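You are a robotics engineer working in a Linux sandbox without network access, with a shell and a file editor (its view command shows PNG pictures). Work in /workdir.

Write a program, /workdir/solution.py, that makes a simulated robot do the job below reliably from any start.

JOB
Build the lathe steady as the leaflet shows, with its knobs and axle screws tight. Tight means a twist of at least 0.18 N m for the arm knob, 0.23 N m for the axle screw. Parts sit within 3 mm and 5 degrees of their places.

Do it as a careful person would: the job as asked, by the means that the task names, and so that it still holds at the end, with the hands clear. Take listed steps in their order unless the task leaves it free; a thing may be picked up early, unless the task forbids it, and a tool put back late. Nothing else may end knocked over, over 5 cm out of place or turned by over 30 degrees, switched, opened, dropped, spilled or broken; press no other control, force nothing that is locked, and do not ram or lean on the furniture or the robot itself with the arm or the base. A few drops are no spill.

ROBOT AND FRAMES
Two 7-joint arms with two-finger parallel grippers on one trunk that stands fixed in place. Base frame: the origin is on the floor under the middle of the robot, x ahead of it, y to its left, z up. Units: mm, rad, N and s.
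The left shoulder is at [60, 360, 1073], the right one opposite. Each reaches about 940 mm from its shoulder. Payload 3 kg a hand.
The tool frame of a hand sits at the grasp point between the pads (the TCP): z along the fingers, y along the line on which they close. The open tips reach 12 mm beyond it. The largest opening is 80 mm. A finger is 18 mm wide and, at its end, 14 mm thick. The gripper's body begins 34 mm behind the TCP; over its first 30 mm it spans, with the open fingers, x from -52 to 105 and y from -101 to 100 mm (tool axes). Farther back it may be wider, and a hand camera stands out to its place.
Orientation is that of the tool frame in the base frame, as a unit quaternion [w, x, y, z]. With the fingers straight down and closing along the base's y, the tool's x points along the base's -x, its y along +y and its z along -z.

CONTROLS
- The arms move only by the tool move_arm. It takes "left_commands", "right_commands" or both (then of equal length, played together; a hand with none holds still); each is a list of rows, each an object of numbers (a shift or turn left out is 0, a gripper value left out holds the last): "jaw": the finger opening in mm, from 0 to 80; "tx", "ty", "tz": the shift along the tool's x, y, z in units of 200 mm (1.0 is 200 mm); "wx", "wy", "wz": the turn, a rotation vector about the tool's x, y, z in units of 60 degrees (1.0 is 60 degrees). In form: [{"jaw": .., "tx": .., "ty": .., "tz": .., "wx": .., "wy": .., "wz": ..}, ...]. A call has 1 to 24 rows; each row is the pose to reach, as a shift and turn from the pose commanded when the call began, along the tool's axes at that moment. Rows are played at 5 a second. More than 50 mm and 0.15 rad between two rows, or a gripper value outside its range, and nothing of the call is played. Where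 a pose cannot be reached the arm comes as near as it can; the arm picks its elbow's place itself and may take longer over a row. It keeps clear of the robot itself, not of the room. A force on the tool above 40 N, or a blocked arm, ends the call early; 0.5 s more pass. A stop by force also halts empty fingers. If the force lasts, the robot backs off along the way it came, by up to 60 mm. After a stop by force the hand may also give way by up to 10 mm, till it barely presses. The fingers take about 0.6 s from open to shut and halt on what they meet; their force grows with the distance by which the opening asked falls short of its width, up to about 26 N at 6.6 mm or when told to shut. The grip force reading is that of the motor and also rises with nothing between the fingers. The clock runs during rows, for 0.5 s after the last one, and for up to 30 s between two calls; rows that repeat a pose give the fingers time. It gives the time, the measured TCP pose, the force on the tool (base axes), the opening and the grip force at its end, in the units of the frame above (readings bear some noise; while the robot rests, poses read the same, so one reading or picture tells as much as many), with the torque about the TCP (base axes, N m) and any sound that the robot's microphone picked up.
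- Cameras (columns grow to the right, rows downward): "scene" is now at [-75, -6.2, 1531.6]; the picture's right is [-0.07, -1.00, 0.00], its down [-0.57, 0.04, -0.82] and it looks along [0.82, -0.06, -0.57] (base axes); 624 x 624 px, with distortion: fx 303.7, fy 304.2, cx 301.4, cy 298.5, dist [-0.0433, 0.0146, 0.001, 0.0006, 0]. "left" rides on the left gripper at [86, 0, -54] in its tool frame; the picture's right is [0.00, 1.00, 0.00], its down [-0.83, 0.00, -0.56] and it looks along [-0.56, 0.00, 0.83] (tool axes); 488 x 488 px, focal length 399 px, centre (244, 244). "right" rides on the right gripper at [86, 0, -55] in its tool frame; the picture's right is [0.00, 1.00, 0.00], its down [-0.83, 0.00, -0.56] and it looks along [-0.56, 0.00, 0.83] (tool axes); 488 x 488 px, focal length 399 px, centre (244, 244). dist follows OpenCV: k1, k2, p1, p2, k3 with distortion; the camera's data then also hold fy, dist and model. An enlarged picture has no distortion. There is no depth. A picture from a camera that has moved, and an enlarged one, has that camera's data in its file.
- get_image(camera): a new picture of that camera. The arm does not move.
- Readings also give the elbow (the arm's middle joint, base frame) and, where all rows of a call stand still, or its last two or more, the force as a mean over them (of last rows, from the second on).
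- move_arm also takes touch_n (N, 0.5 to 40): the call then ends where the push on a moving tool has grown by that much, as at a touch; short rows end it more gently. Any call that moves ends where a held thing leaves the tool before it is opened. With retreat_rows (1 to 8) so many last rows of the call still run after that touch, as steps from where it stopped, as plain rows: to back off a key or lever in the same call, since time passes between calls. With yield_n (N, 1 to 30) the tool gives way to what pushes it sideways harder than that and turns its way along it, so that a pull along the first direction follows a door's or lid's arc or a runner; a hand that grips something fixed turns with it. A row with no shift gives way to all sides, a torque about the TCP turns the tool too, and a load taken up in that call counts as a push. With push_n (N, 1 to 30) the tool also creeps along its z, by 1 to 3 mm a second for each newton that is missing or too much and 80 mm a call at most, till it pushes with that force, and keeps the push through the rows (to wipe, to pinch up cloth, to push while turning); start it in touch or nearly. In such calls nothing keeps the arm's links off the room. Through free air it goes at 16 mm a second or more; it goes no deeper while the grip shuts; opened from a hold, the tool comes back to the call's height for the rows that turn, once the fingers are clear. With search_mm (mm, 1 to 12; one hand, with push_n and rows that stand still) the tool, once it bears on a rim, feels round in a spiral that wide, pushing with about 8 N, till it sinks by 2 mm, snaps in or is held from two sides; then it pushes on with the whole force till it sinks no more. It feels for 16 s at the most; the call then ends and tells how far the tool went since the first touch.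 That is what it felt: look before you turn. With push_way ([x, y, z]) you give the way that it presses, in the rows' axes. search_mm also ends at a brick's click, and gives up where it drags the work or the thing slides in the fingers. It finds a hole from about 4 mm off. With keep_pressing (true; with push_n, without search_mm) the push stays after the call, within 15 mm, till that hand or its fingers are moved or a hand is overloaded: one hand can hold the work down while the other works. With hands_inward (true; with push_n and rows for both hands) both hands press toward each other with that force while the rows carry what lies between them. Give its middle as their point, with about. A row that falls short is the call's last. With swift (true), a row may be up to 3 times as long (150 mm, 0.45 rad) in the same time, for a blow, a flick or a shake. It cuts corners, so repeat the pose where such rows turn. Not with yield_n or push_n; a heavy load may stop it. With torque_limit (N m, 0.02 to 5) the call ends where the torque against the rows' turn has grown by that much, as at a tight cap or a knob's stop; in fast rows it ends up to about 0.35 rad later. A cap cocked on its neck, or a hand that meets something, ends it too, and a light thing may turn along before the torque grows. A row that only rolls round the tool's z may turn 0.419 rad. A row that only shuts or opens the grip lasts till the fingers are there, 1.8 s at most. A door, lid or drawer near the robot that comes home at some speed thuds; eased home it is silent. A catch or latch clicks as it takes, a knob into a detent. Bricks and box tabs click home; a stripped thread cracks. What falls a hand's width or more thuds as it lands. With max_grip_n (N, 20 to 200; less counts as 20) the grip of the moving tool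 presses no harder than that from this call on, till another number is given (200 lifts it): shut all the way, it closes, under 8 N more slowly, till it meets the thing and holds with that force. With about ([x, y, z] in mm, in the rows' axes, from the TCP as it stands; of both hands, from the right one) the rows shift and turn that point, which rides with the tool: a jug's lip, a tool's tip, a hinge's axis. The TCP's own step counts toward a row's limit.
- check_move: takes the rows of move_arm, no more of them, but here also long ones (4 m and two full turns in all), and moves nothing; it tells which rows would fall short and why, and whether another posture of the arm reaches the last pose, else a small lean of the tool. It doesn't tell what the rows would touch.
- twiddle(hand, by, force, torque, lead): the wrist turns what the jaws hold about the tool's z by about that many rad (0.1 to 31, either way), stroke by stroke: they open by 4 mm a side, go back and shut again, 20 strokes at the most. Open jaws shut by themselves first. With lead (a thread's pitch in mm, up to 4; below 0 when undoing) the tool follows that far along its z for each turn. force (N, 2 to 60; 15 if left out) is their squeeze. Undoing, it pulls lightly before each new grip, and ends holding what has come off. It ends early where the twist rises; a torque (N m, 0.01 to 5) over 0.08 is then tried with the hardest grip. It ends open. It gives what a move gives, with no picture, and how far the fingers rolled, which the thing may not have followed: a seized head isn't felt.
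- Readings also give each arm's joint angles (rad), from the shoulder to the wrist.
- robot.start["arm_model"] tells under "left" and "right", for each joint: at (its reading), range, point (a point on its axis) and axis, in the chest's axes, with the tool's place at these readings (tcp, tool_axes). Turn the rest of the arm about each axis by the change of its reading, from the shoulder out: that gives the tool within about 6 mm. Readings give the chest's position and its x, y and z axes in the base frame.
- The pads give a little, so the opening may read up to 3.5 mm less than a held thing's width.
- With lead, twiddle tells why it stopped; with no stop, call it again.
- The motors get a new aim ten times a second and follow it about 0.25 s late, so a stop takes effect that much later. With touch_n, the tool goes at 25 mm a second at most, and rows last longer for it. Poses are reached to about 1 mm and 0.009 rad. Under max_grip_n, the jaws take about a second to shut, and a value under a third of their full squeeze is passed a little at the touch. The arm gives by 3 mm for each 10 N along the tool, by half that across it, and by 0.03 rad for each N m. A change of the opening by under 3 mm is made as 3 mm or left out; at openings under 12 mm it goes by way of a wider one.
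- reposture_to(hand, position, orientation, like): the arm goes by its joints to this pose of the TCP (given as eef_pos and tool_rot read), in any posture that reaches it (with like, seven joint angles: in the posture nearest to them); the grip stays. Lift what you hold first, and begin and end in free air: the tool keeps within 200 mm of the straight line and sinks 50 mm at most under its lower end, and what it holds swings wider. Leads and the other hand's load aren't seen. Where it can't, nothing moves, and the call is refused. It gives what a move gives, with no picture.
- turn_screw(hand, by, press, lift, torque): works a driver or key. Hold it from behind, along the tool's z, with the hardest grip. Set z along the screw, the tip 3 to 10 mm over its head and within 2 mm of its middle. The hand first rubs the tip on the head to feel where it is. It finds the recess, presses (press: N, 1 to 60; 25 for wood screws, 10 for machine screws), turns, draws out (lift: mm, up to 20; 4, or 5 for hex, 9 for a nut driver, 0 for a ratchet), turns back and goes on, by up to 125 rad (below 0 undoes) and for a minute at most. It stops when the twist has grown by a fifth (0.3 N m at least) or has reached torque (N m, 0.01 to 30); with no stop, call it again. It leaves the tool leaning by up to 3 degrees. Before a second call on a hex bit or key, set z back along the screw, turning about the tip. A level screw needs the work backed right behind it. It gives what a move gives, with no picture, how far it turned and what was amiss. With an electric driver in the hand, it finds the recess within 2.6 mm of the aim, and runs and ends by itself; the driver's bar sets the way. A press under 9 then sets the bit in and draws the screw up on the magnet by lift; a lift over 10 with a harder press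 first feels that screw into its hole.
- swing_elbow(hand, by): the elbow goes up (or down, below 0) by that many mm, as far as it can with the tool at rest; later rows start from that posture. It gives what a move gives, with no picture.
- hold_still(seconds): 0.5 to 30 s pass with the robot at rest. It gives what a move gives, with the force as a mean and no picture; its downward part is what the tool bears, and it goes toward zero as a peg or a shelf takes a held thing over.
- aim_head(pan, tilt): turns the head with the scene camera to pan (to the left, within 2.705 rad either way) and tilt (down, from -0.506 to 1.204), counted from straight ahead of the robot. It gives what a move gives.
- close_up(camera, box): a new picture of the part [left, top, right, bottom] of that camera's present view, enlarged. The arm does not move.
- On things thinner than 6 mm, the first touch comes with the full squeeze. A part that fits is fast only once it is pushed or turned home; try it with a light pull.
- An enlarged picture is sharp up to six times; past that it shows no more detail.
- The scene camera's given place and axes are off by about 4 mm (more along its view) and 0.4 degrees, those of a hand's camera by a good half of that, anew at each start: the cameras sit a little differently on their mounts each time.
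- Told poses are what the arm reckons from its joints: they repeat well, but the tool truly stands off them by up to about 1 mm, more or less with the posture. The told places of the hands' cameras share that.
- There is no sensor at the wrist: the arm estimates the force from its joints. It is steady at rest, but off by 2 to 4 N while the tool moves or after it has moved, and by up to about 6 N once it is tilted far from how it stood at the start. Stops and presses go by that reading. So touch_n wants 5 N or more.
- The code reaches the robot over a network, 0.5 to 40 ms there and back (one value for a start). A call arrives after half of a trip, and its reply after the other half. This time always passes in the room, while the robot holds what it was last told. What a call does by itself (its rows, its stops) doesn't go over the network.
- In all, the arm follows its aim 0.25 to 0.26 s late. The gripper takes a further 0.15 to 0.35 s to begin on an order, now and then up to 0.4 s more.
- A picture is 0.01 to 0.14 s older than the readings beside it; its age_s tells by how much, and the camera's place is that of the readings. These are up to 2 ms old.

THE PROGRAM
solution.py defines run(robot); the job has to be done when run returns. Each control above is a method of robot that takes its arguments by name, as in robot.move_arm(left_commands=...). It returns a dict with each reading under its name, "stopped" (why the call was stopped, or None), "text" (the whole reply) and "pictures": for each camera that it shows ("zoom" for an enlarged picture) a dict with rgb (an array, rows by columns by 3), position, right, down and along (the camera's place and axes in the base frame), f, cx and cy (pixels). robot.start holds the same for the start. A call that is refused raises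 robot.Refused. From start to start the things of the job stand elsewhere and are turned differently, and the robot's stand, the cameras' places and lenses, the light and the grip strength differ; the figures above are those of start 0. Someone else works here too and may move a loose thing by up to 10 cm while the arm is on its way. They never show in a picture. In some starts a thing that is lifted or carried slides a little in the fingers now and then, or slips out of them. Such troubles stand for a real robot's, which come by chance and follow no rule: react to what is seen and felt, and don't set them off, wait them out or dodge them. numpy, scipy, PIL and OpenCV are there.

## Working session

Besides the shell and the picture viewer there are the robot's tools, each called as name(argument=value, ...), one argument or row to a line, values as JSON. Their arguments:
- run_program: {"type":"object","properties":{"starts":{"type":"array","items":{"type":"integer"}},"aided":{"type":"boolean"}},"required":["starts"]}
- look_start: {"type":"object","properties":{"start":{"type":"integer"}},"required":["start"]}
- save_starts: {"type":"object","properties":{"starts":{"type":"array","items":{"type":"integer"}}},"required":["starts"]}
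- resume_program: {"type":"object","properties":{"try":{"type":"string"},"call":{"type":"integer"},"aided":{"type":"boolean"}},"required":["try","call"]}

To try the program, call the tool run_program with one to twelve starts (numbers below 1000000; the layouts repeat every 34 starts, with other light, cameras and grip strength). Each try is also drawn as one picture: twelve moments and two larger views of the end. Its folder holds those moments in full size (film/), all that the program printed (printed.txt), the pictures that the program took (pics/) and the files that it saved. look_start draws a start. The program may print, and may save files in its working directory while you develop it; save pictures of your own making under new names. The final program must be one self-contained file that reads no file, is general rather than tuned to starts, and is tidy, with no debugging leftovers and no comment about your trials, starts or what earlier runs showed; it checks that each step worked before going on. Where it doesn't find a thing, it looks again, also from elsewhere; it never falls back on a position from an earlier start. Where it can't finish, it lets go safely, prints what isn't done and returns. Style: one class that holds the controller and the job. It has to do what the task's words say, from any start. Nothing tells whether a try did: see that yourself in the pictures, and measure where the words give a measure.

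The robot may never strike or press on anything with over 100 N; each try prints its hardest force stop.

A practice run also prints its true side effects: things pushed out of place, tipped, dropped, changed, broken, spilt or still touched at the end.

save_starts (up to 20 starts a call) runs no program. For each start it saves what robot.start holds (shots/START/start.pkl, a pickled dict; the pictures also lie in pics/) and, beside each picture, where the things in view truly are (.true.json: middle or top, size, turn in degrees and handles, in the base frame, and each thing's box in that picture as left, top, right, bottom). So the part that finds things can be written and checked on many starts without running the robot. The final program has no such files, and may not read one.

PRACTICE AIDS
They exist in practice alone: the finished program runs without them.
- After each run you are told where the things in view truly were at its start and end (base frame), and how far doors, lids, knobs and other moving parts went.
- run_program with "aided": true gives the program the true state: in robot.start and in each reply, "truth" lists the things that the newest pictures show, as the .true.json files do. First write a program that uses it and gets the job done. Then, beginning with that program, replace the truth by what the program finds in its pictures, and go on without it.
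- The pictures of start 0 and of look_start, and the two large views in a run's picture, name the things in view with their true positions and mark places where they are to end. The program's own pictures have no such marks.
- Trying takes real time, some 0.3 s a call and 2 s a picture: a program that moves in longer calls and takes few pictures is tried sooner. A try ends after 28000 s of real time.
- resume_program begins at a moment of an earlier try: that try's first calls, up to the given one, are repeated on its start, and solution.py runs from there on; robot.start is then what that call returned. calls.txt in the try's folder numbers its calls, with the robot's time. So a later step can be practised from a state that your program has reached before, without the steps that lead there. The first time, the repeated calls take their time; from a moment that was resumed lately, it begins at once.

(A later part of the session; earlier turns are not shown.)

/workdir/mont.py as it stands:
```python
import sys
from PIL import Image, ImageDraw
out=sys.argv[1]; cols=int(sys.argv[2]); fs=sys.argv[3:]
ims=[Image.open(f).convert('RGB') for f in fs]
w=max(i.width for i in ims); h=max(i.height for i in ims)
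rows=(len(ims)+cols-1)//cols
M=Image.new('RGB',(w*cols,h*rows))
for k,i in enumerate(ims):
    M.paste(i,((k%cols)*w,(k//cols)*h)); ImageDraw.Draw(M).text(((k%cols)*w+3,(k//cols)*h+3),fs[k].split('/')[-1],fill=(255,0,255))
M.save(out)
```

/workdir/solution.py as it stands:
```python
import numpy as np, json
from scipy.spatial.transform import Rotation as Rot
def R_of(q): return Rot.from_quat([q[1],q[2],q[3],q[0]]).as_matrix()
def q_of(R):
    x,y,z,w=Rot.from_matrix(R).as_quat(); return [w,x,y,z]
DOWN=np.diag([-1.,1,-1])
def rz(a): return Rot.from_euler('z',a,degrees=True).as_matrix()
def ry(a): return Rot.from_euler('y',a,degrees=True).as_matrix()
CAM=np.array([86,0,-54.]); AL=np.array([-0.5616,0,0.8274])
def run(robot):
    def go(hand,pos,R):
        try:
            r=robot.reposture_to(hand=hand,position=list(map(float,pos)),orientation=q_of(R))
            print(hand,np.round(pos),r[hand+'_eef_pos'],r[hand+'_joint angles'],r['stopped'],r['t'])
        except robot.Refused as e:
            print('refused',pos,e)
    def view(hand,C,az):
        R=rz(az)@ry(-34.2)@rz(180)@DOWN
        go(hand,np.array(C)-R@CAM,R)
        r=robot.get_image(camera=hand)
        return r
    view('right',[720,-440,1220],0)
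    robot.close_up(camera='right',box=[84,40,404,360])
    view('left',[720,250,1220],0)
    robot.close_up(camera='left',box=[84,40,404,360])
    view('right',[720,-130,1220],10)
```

View /workdir/pics/m.png

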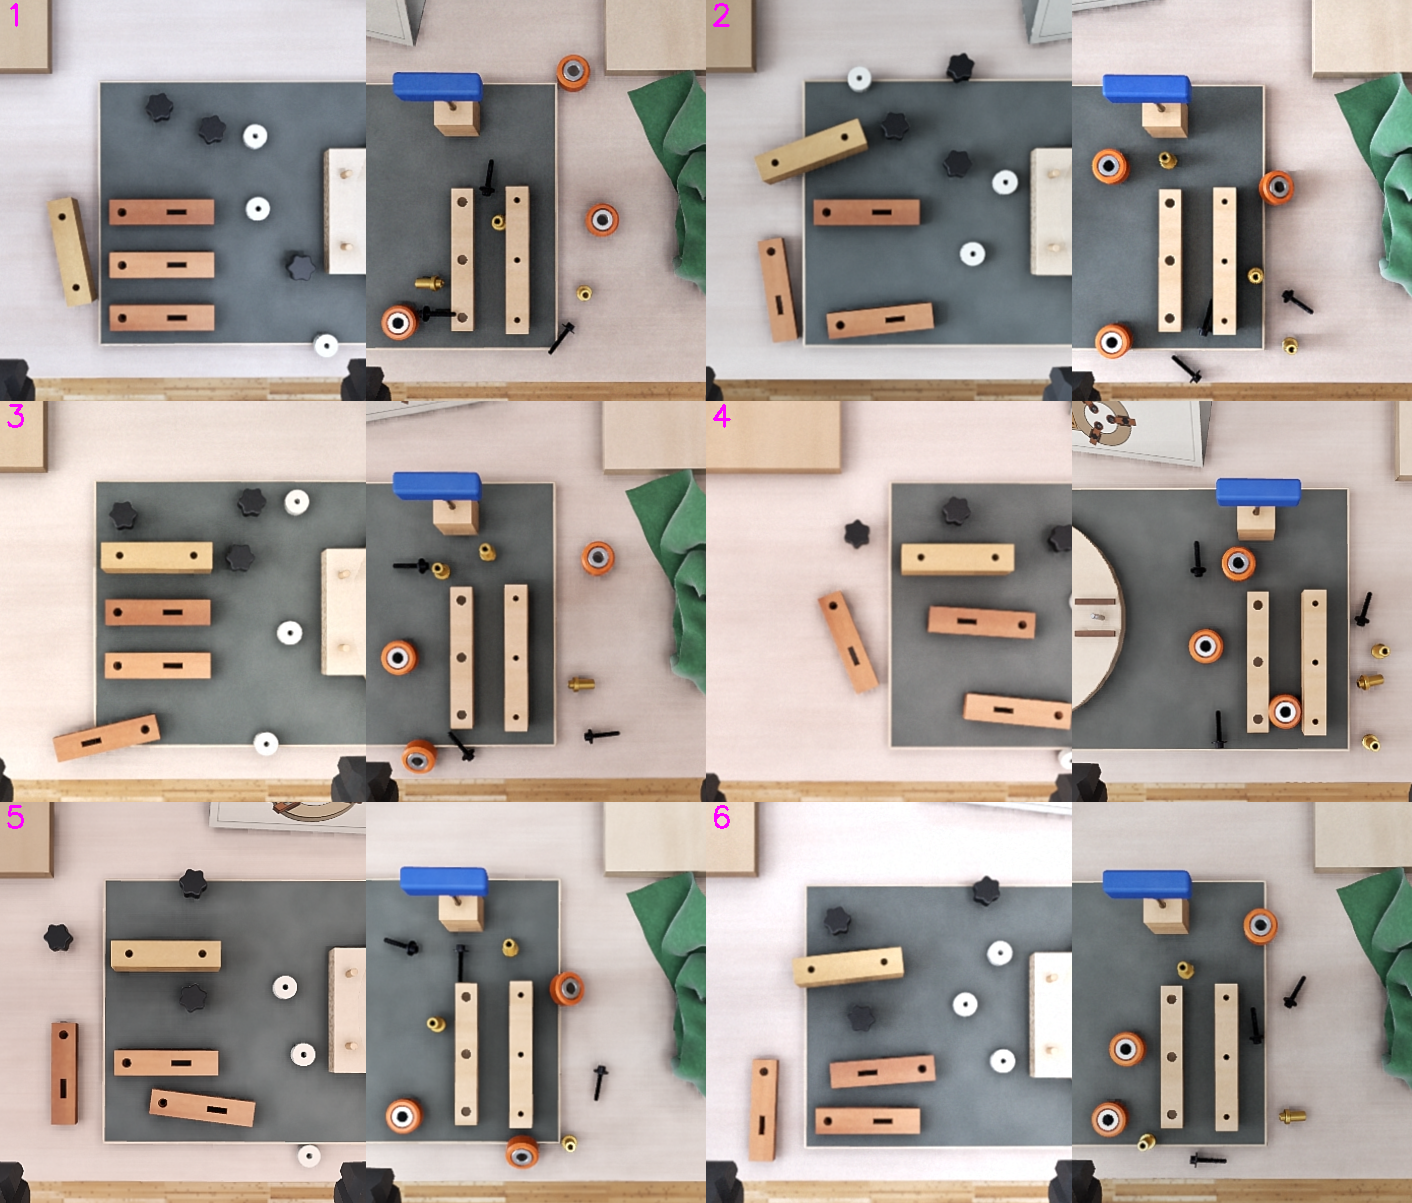

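View /workdir/pics/m2.png

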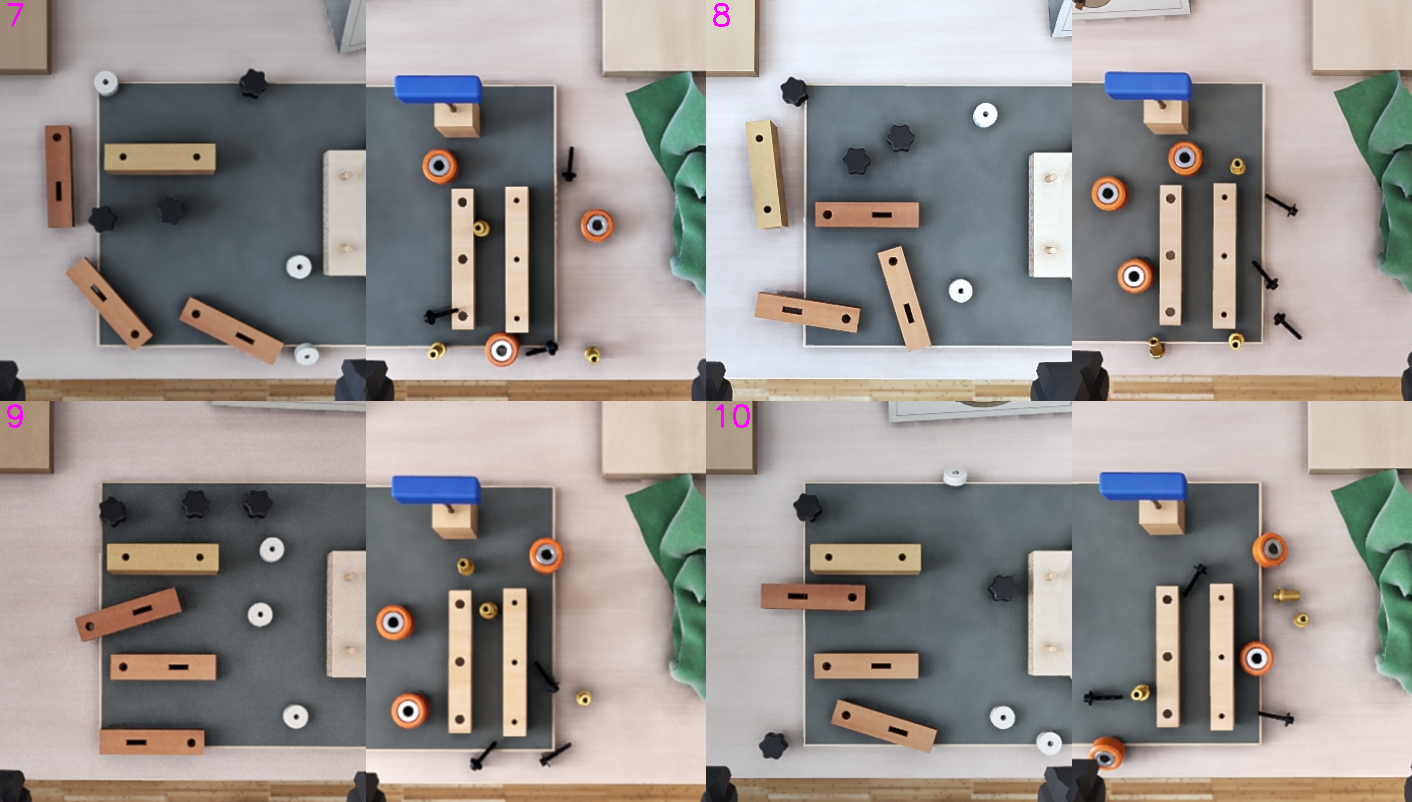

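```bash
cd /workdir
cat > base0.py <<'E'
import numpy as np, json, time
from scipy.spatial.transform import Rotation as Rot
def R_of(q): return Rot.from_quat([q[1],q[2],q[3],q[0]]).as_matrix()
def q_of(R):
    x,y,z,w=Rot.from_matrix(R).as_quat(); return [float(w),float(x),float(y),float(z)]
DOWN=np.diag([-1.,1,-1])
def rz(a): return Rot.from_euler('z',a,degrees=True).as_matrix()
def ry(a): return Rot.from_euler('y',a,degrees=True).as_matrix()
def ori(yaw,tilt=0,az=0): return rz(az)@ry(-tilt)@rz(yaw-az)@DOWN
CAM=np.array([86,0,-54.]); AL=np.array([-0.5616,0,0.8274])
LOG=open('log.txt','w')
def log(*a): print(*a,file=LOG,flush=True)
class B:
    def __init__(s,robot): s.robot=robot; s.r=robot.start; s.n=0; s.truth=robot.start.get('truth')
    def call(s,name,**k):
        r=getattr(s.robot,name)(**k); s.n+=1
        if 'left_eef_pos' in r: s.r=r
        if r.get('truth'): s.truth=r['truth']
        s.last=r
        return r
    def pose(s,h): return np.array(s.r[h+'_eef_pos']),R_of(s.r[h+'_tool_rot'])
    def show(s,h,tag=''):
        r=s.r; log(s.n,tag,'t',r['t'],r[h+'_eef_pos'],r[h+'_tool_rot'],'F',r[h+'_wrist_force'],'T',r[h+'_ft_torque'],'w',r[h+'_gripper_width'],r[h+'_grasp_force'],r['stopped'] or '',[l for l in r['text'].split('\n') if not l.startswith(('t:','left_','right_','chest','head'))] or '')
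    def go(s,h,pos,R,**k):
        try: s.call('reposture_to',hand=h,position=list(map(float,pos)),orientation=q_of(R),**k); return True
        except s.robot.Refused as e: log('refused',pos,e); return False
    def move(s,h,p=None,R=None,jaw=None,step=40,hold=0,d=None,**k):
        p0,R0=s.pose(h)
        if d is not None: p=p0+d
        if p is None: p=p0
        if R is None: R=R0
        dp=R0.T@(np.array(p)-p0); w=Rot.from_matrix(R0.T@R).as_rotvec()
        n=int(max(1,np.ceil(np.linalg.norm(dp)/step),np.ceil(np.linalg.norm(w)/0.14)))
        rows=[]
        for i in list(range(1,n+1))+[n]*hold:
            row=dict(zip(('tx','ty','tz','wx','wy','wz'),map(float,np.r_[dp/200,w/(np.pi/3)]*i/n)))
            if jaw is not None: row['jaw']=jaw
            rows.append(row)
        return s.call('move_arm',**{h+'_commands':rows},**k)
    def lookat(s,h,P,dist,R,half=None,rep=False):
        pos=np.array(P)-R@AL*dist-R@CAM
        if rep: s.go(h,pos,R)
        else: s.move(h,pos,R)
        if half: return s.zoom(h,half)
    def zoom(s,h,half,u=244,v=244):
        r=s.call('close_up',camera=h,box=[int(u-half),int(v-half),int(u+half),int(v+half)])
        log(s.n,'zoom',[(t['name'],t['centre'],t['size'],t['yaw'],t['tilt']) for t in r.get('truth',[]) if 'box' in t or len(r['truth'])<6])
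        return r['pictures']['zoom']
E
cat > exp.py <<'E'
def run(robot):
    b=B(robot)
    b.go('left',[600,270,1000],ori(0)); b.go('right',[600,-350,1000],ori(0))
    t0=time.time()
    T=np.array([680,270,900.])
    for i in range(4):
        b.move('left',T,ori(0)); b.show('left','goto')
    log(list(b.r['pictures']), time.time()-t0)
    for d in (0.2,0.2,0.2,-0.2,-0.2,-0.2,0.5,-0.5):
        b.move('left',d=[d,d,0]); b.show('left',d)
    b.call('hold_still',seconds=1); b.show('left')
    log(b.r['text'])
    b.zoom('left',80,80,400)
    b.lookat('left',[755,275,760],220,ori(0,0),130)
    b.lookat('left',[804,264,770],220,ori(0,0),130)
    b.lookat('left',[811,132,753],160,ori(0,10),60)
    b.lookat('left',[850,275,760],160,ori(0,0),70)
    b.lookat('left',[925,175,755],200,ori(0,20),60)
    b.move('left',[600,270,1000],ori(0))
    b.lookat('right',[736,-310,758],160,ori(0,0),70)
    b.lookat('right',[826,-280,764],160,ori(0,20),60)
    b.lookat('right',[790,-481,746],160,ori(0,0),70)
    b.lookat('right',[790,-440,760],160,ori(0,25),100)
    b.lookat('right',[875,-330,815],260,ori(0,30),130)
    b.lookat('right',[755,-160,780],160,ori(0,20),90)
E
cat base0.py exp.py > solution.py
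```

```text
(no output)
```

run_program(
  starts=[0],
  aided=true,
)

```text
start 0: the program ran to its end; ended at 32 s after 39 calls; force stops 0; side effects: none; picture: runs/009_start0/film.png
truly, at the start (base frame, mm): steady ring middle [755.0, -50.0, 772.0], turned -90.0 degrees; steady foot middle [804.0, 264.0, 764.0], turned 89.0 degrees; slotted arm middle [629.0, 373.0, 752.0], turned 88.0 degrees; clamp washer middle [592.0, 214.0, 750.0], turned 93.0 degrees; brass axle middle [751.0, -444.0, 764.0], turned -178.0 degrees; steady wheel middle [608.0, -292.0, 758.0], turned 27.0 degrees; slotted arm middle [695.0, 275.0, 755.0], turned -90.0 degrees; clamp washer middle [900.0, 260.0, 753.0], turned -52.0 degrees; brass axle middle [831.0, -323.0, 764.0], turned 82.0 degrees; steady wheel middle [719.0, -496.0, 749.0], turned 165.0 degrees; slotted arm middle [755.0, 275.0, 755.0], turned -90.0 degrees; clamp washer middle [811.0, 132.0, 753.0], turned -50.0 degrees; brass axle middle [826.0, -280.0, 764.0], turned -69.0 degrees; steady wheel middle [736.0, -310.0, 758.0], turned -134.0 degrees; arm knob middle [882.0, 332.0, 760.0], turned -11.0 degrees; axle screw middle [790.0, -481.0, 746.0], turned 155.0 degrees
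truly, at the end (base frame, mm): steady ring middle [755.0, -50.0, 772.0], turned -90.0 degrees; steady foot middle [804.0, 264.0, 764.0], turned 89.0 degrees; slotted arm middle [629.0, 373.0, 752.0], turned 88.0 degrees; clamp washer middle [592.0, 214.0, 750.0], turned 93.0 degrees; steady wheel middle [608.0, -292.0, 758.0], turned 27.0 degrees; slotted arm middle [695.0, 275.0, 755.0], turned -90.0 degrees; clamp washer middle [900.0, 260.0, 753.0], turned -52.0 degrees; steady wheel middle [719.0, -496.0, 749.0], turned 165.0 degrees; slotted arm middle [755.0, 275.0, 755.0], turned -90.0 degrees; clamp washer middle [811.0, 132.0, 753.0], turned -50.0 degrees; brass axle middle [826.0, -280.0, 764.0], turned -69.0 degrees; steady wheel middle [736.0, -310.0, 758.0], turned -134.0 degrees; arm knob middle [882.0, 332.0, 760.0], turned -11.0 degrees; arm knob middle [851.0, 269.0, 760.0], turned -2.0 degrees; arm knob middle [927.0, 177.0, 754.0], turned 105.0 degrees; lathe steady job board middle [755.0, -50.0, 767.0], turned -90.0 degrees
```

```bash
cd /workdir/runs/009_start0; ls; cat log.txt | cut -c1-330 | grep -v "^left_\|^right_\|^chest" | head -50; cd pics; ls *zoom.png | wc -l; python3 /workdir/mont.py /workdir/pics/m.png 3 $(ls *zoom.png | head -6); python3 /workdir/mont.py /workdir/pics/m2.png 3 $(ls *zoom.png | tail -6); ls | wc -l
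```

```text
calls.txt
film
film.png
log.txt
pics
printed.txt
solution.py
3 goto t 3.6 [679.8, 270.2, 900.5] [-0.002, -0.001, 1.0, 0.0] F [-0.8, 0.6, -0.2] T [-0.17, 0.07, 0.07] w 79.9 0.1  ["left joints allow a turn about the tool's z of: [4.363, -2.443]"]
4 goto t 4.3 [679.8, 270.3, 900.2] [0.002, 0.004, 1.0, 0.0] F [0.0, 1.2, -0.8] T [-0.24, 0.15, 0.06] w 79.9 0.0  ["left joints allow a turn about the tool's z of: [4.363, -2.443]"]
5 goto t 5.0 [680.9, 269.0, 900.0] [0.003, -0.001, 1.0, 0.0] F [-0.9, 0.8, -1.2] T [-0.19, 0.11, 0.06] w 79.9 0.0  ["left joints allow a turn about the tool's z of: [4.363, -2.443]"]
6 goto t 5.7 [680.1, 270.2, 899.8] [-0.002, -0.001, 1.0, 0.0] F [-0.2, 0.7, -0.8] T [-0.17, 0.14, 0.05] w 79.9 0.1  ["left joints allow a turn about the tool's z of: [4.363, -2.443]"]
[] 2.7161383628845215
7 0.2 t 6.4 [680.1, 270.2, 899.7] [-0.002, -0.001, 1.0, 0.0] F [-0.3, 0.6, -0.8] T [-0.18, 0.14, 0.05] w 79.9 0.1  ["left joints allow a turn about the tool's z of: [4.363, -2.443]"]
8 0.2 t 7.1 [680.1, 270.2, 899.8] [-0.002, -0.001, 1.0, 0.0] F [-0.1, 0.7, -0.8] T [-0.18, 0.16, 0.06] w 79.9 0.1  ["left joints allow a turn about the tool's z of: [4.363, -2.443]"]
9 0.2 t 7.8 [680.1, 271.2, 900.1] [-0.002, -0.001, 1.0, 0.0] F [0.3, 0.3, -0.7] T [-0.14, 0.17, 0.06] w 79.9 0.0  ["left joints allow a turn about the tool's z of: [4.363, -2.443]"]
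10 -0.2 t 8.6 [680.1, 271.2, 900.1] [-0.002, -0.001, 1.0, 0.0] F [0.3, 0.3, -0.6] T [-0.16, 0.18, 0.06] w 79.9 0.1  ["left joints allow a turn about the tool's z of: [4.363, -2.443]"]
11 -0.2 t 9.2 [680.0, 270.5, 900.1] [-0.002, -0.001, 1.0, 0.0] F [-0.6, 1.9, -0.3] T [-0.33, 0.11, 0.08] w 79.9 0.0  ["left joints allow a turn about the tool's z of: [4.363, -2.443]"]
12 -0.2 t 9.9 [680.0, 270.5, 900.1] [-0.002, -0.001, 1.0, 0.0] F [-0.6, 1.9, -0.2] T [-0.32, 0.11, 0.08] w 79.9 0.0  ["left joints allow a turn about the tool's z of: [4.363, -2.443]"]
13 0.5 t 10.7 [680.0, 271.4, 899.8] [-0.002, -0.001, 1.0, 0.0] F [0.3, 0.6, -1.1] T [-0.2, 0.16, 0.07] w 79.9 0.0  ["left joints allow a turn about the tool's z of: [4.363, -2.443]"]
14 -0.5 t 11.3 [680.1, 270.5, 900.0] [-0.002, -0.001, 1.0, 0.0] F [0.2, 0.0, -0.7] T [-0.16, 0.19, 0.08] w 79.9 0.1  ["left joints allow a turn about the tool's z of: [4.363, -2.443]"]
15  t 12.8 [680.1, 270.5, 899.9] [-0.002, -0.001, 1.0, 0.0] F [0.3, 0.1, -0.7] T [-0.17, 0.19, 0.06] w 79.9 0.1  
t: 12.8
head pan, tilt: [-0.07, 0.606]
16 zoom []
18 zoom []
20 zoom []
22 zoom []
24 zoom []
26 zoom []
29 zoom []
31 zoom []
33 zoom []
35 zoom []
37 zoom []
39 zoom []
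12
30
```

View /workdir/pics/m.png

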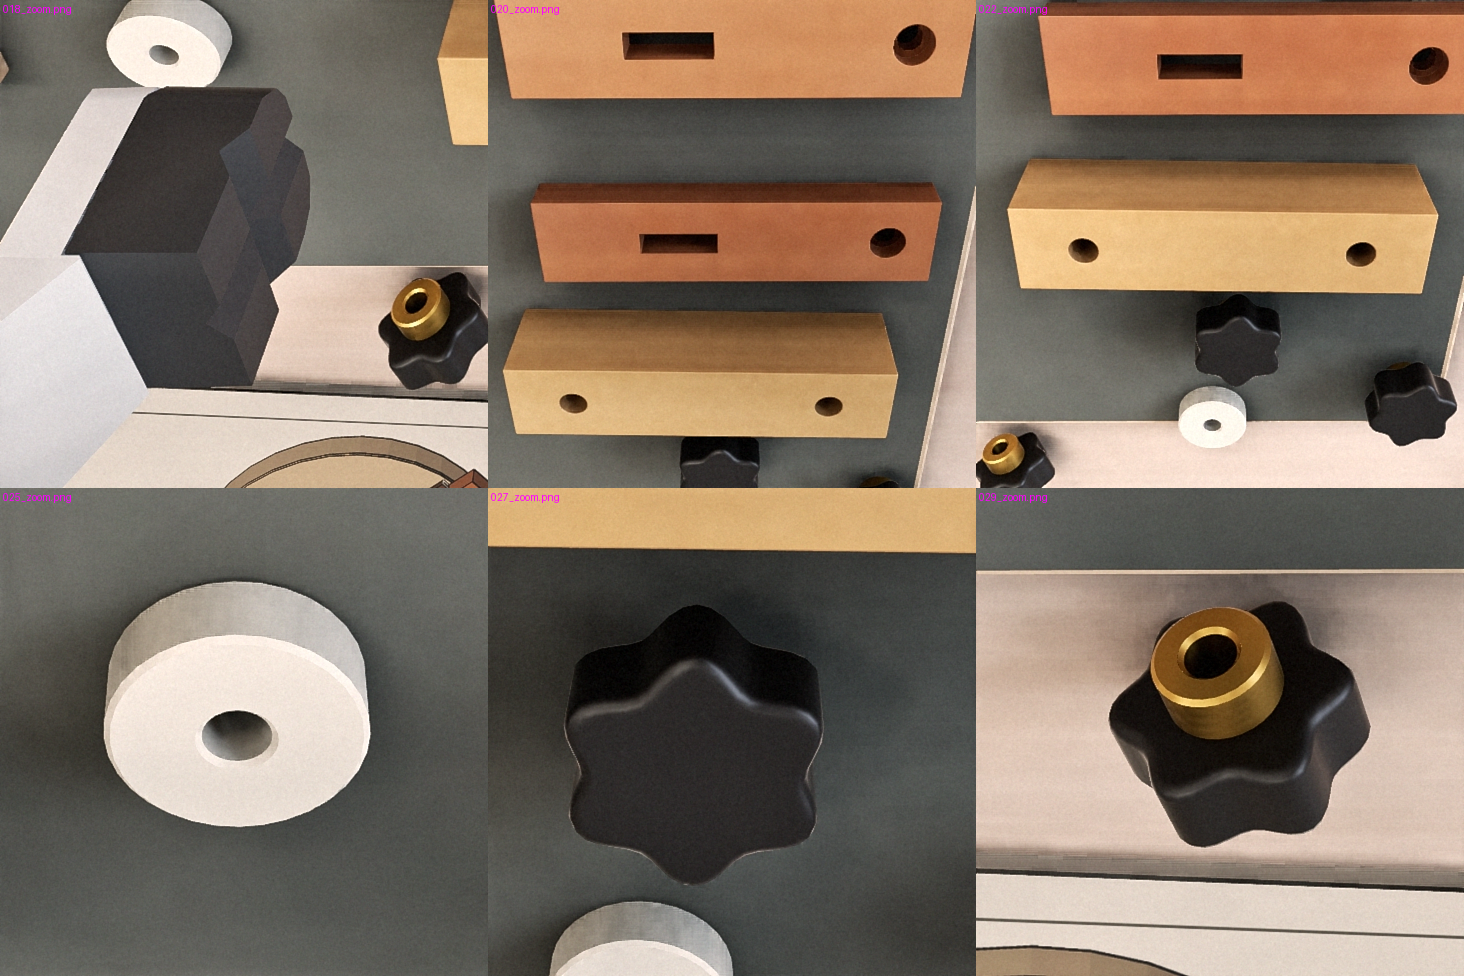

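View /workdir/pics/m2.png

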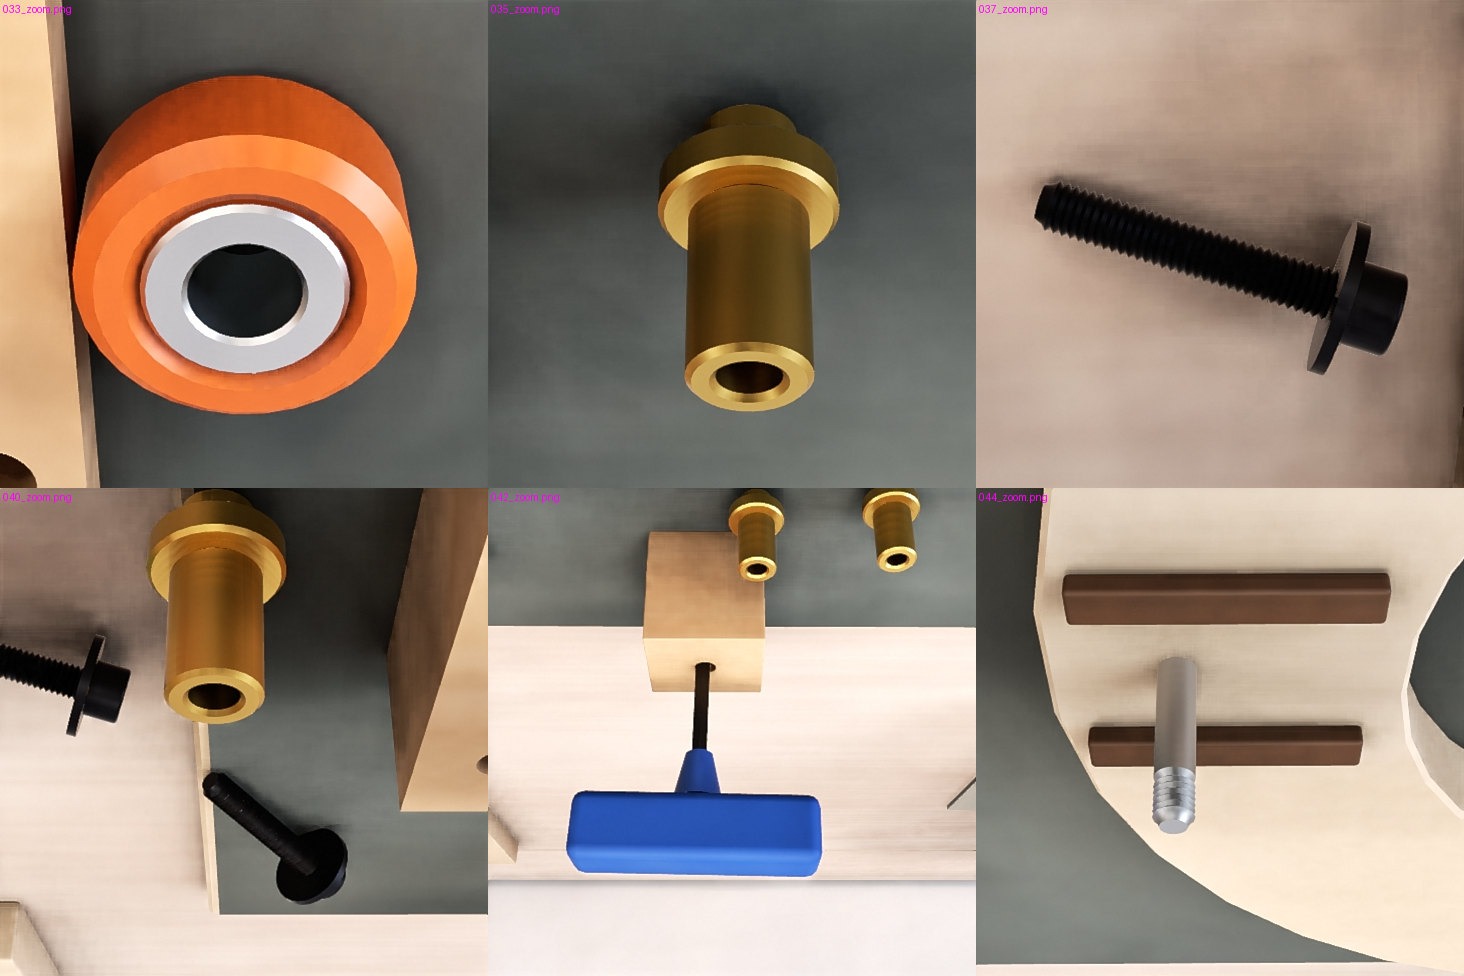

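```bash
cd /workdir
sed -i "s/if not l.startswith(('t:','left_','right_','chest','head'))/if not l.startswith(('t:','left_','right_','chest','head')) and 'joints allow' not in l/" base0.py
cat > exp.py <<'E'
def run(robot):
    b=B(robot); seen={}
    def pic(h):
        r=b.call('get_image',camera=h); b.show(h,'pic')
        for t in r.get('truth',[]): seen[t['name']]={k:v for k,v in t.items() if k!='box'}
    b.go('left',[600,400,1000],ori(0))
    b.go('right',[700,-110,940],ori(20))
    for yaw in (20,-70,20,110,190):
        b.move('right',[700,-110,940],ori(yaw)) if yaw!=190 else b.move('right',[700,-110,940],ori(190))
        if yaw!=20 or b.n<5: pic('right')
    b.move('right',[760,-150,1000],ori(190,30,20)); pic('right')
    b.move('right',[700,-300,1000],ori(100))
    b.move('right',[760,-330,980],ori(20)); pic('right')
    b.lookat('right',[875,-330,815],200,ori(0,30)); pic('right')
    b.lookat('right',[700,-385,765],260,ori(60,0)); pic('right')
    b.move('right',[600,-400,1000],ori(20))
    b.move('left',[700,30,930],ori(-25)); pic('left')
    b.lookat('left',[755,65,775],170,ori(-25,10),130)
    b.lookat('left',[1020,0,800],330,ori(-10,30),110); pic('left')
    b.move('left',[600,400,1000],ori(0))
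    for v in seen.values(): log(v)
    # drag the ring
    c=np.array([755,-64.5,0]); a=np.radians(-150); u=np.array([np.cos(a),np.sin(a),0])
    P=c+u*94+[0,0,765]
    b.move('right',P+[0,0,100],ori(-60)); b.move('right',P,ori(-60),touch_n=8); b.show('right','down')
    b.move('right',jaw=0); b.show('right','shut')
    b.move('right',d=[-30,0,0],step=5,touch_n=25); b.show('right','drag')
    b.move('right',P+[-60,0,0],ori(-40),step=5,touch_n=25); b.show('right','drag')
    b.move('right',jaw=80); b.move('right',d=[0,0,150]); pic('right')
E
cat base0.py exp.py > solution.py
```

```text
(no output)
```

run_program(
  starts=[0],
  aided=true,
)

```text
start 0: the program ran to its end; ended at 52 s after 37 calls; force stops 0; side effects: none; picture: runs/010_start0/film.png
truly, at the start (base frame, mm): steady ring middle [755.0, -50.0, 772.0], turned -90.0 degrees; steady foot middle [804.0, 264.0, 764.0], turned 89.0 degrees; slotted arm middle [629.0, 373.0, 752.0], turned 88.0 degrees; clamp washer middle [592.0, 214.0, 750.0], turned 93.0 degrees; brass axle middle [751.0, -444.0, 764.0], turned -178.0 degrees; steady wheel middle [608.0, -292.0, 758.0], turned 27.0 degrees; slotted arm middle [695.0, 275.0, 755.0], turned -90.0 degrees; clamp washer middle [900.0, 260.0, 753.0], turned -52.0 degrees; brass axle middle [831.0, -323.0, 764.0], turned 82.0 degrees; steady wheel middle [719.0, -496.0, 749.0], turned 165.0 degrees; slotted arm middle [755.0, 275.0, 755.0], turned -90.0 degrees; clamp washer middle [811.0, 132.0, 753.0], turned -50.0 degrees; brass axle middle [826.0, -280.0, 764.0], turned -69.0 degrees; steady wheel middle [736.0, -310.0, 758.0], turned -134.0 degrees; arm knob middle [882.0, 332.0, 760.0], turned -11.0 degrees; axle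 screw middle [790.0, -481.0, 746.0], turned 155.0 degrees
truly, at the end (base frame, mm): steady ring middle [674.0, -28.0, 772.0], turned -73.0 degrees; steady foot middle [804.0, 264.0, 764.0], turned 89.0 degrees; slotted arm middle [629.0, 373.0, 752.0], turned 88.0 degrees; clamp washer middle [592.0, 214.0, 750.0], turned 93.0 degrees; brass axle middle [751.0, -444.0, 764.0], turned -178.0 degrees; steady wheel middle [608.0, -292.0, 758.0], turned 27.0 degrees; slotted arm middle [695.0, 275.0, 755.0], turned -90.0 degrees; clamp washer middle [900.0, 260.0, 753.0], turned -52.0 degrees; brass axle middle [831.0, -323.0, 764.0], turned 82.0 degrees; steady wheel middle [719.0, -496.0, 749.0], turned 165.0 degrees; slotted arm middle [755.0, 275.0, 755.0], turned -90.0 degrees; clamp washer middle [811.0, 132.0, 753.0], turned -50.0 degrees; brass axle middle [826.0, -280.0, 764.0], turned -69.0 degrees; steady wheel middle [736.0, -310.0, 758.0], turned -134.0 degrees; arm knob middle [882.0, 332.0, 760.0], turned -11.0 degrees; axle screw middle [790.0, -481.0, 746.0], turned 155.0 degrees
```

```bash
cd /workdir/runs/010_start0; cat log.txt | cut -c1-260 | grep -v "zoom"; cd pics; ls *.png | tr '\n' ' '; python3 /workdir/mont.py /workdir/pics/m.png 4 $(ls *.png | tail -n +4 | head -12)
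```

```text
4 pic t 4.9 [699.9, -109.7, 939.8] [-0.001, -0.173, 0.985, -0.001] F [-0.1, 0.8, 0.1] T [-0.1, -0.02, 0.12] w 79.9 0.1  
6 pic t 7.8 [700.3, -110.2, 939.9] [0.0, 0.574, 0.819, 0.002] F [-0.2, -0.5, -1.1] T [0.06, -0.16, 0.05] w 79.9 0.0  
9 pic t 13.7 [700.1, -110.3, 940.1] [-0.002, 0.819, -0.574, -0.001] F [1.5, 1.8, 0.4] T [-0.25, -0.02, 0.18] w 79.9 0.1  
11 pic t 16.2 [699.7, -109.6, 939.4] [0.002, 0.996, 0.086, 0.002] F [0.9, -0.4, -0.3] T [0.08, 0.18, 0.17] w 79.9 0.0  
13 pic t 17.7 [760.3, -150.5, 1000.3] [-0.068, 0.963, 0.084, 0.247] F [-1.9, -1.1, 0.6] T [0.12, 0.0, 0.13] w 79.9 0.2  
16 pic t 23.1 [760.9, -329.7, 979.7] [0.001, -0.174, 0.985, 0.002] F [-0.8, 1.5, -1.1] T [-0.29, -0.04, 0.08] w 79.9 0.1  
18 pic t 24.8 [797.0, -330.1, 897.3] [0.26, 0.0, 0.966, -0.002] F [-1.9, 0.1, -1.3] T [-0.06, -0.28, 0.06] w 79.9 0.1  
20 pic t 27.1 [670.1, -437.6, 926.3] [-0.001, -0.502, 0.865, 0.001] F [-1.2, 1.2, -0.6] T [0.0, -0.15, 0.09] w 79.9 0.1  
23 pic t 31.4 [700.2, 30.1, 931.3] [0.0, 0.216, 0.976, 0.002] F [0.4, 0.7, -0.7] T [-0.23, 0.09, -0.03] w 79.9 0.1  
28 pic t 34.6 [825.6, 17.2, 941.0] [0.256, 0.083, 0.963, 0.023] F [0.0, -1.0, -0.2] T [-0.21, 0.14, 0.08] w 79.9 0.1  
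{'name': 'steady ring', 'centre': [755.0, -50.0, 772.0], 'size': [275.0, 246.0, 46.0], 'yaw': -90.0, 'tilt': 0, 'foot_top_z': [749.0, 795.0]}
{'name': 'steady foot', 'centre': [804.0, 264.0, 764.0], 'size': [120.0, 28.0, 30.0], 'yaw': 89.0, 'tilt': 0, 'foot_top_z': [749.0, 779.0]}
{'name': 'slotted arm', 'centre': [755.0, 275.0, 755.0], 'size': [118.0, 28.0, 12.0], 'yaw': -90.0, 'tilt': 0, 'foot_top_z': [749.0, 761.0]}
{'name': 'clamp washer', 'centre': [811.0, 132.0, 753.0], 'size': [26.0, 25.0, 9.0], 'yaw': -50.0, 'tilt': 0, 'foot_top_z': [749.0, 758.0]}
{'name': 'steady wheel', 'centre': [736.0, -310.0, 758.0], 'size': [38.0, 38.0, 18.0], 'yaw': -134.0, 'tilt': 0, 'foot_top_z': [749.0, 767.0]}
{'name': 'brass axle', 'centre': [826.0, -280.0, 764.0], 'size': [18.0, 17.0, 30.0], 'yaw': -69.0, 'tilt': 0, 'foot_top_z': [749.0, 779.0]}
{'name': 'arm knob', 'centre': [882.0, 332.0, 760.0], 'size': [32.0, 28.0, 22.0], 'yaw': -11.0, 'tilt': 0, 'foot_top_z': [749.0, 771.0]}
{'name': 'lathe steady job board', 'centre': [755.0, -50.0, 767.0], 'size': [800.0, 310.0, 54.0], 'yaw': -90.0, 'tilt': 0, 'foot_top_z': [740.0, 794.0]}
{'name': 'axle screw', 'centre': [790.0, -481.0, 746.0], 'size': [18.0, 18.0, 42.0], 'yaw': 155.0, 'tilt': 80, 'foot_top_z': [730.0, 762.0]}
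31 down t 44.6 [673.1, -110.8, 764.6] [-0.002, 0.498, 0.867, 0.002] F [-2.4, 2.2, 0.2] T [-0.03, -0.3, 0.3] w 79.9 0.0  
32 shut t 46.2 [672.7, -111.3, 764.5] [-0.002, 0.498, 0.867, 0.002] F [-2.6, 1.8, 1.7] T [-0.59, 0.08, 0.23] w 57.5 25.7  
33 drag t 48.1 [643.8, -111.6, 764.4] [-0.002, 0.501, 0.866, 0.002] F [2.3, -0.9, 1.6] T [-0.33, 0.26, -0.09] w 57.5 26.1  
34 drag t 50.0 [613.1, -110.9, 764.7] [0.001, 0.343, 0.939, 0.0] F [1.4, 0.9, 0.3] T [-0.27, -0.14, -0.19] w 57.8 26.0  
37 pic t 52.2 [613.0, -111.6, 914.7] [0.001, 0.339, 0.941, 0.0] F [0.0, 2.3, -1.4] T [-0.18, -0.11, 0.12] w 79.9 0.0  
000_left.png 000_right.png 000_scene.png 004_right.png 007_right.png 011_right.png 013_right.png 015_right.png 019_right.png 021_right.png 024_right.png 027_left.png 030_zoom.png 032_zoom.png 033_left.png 045_right.png 
```

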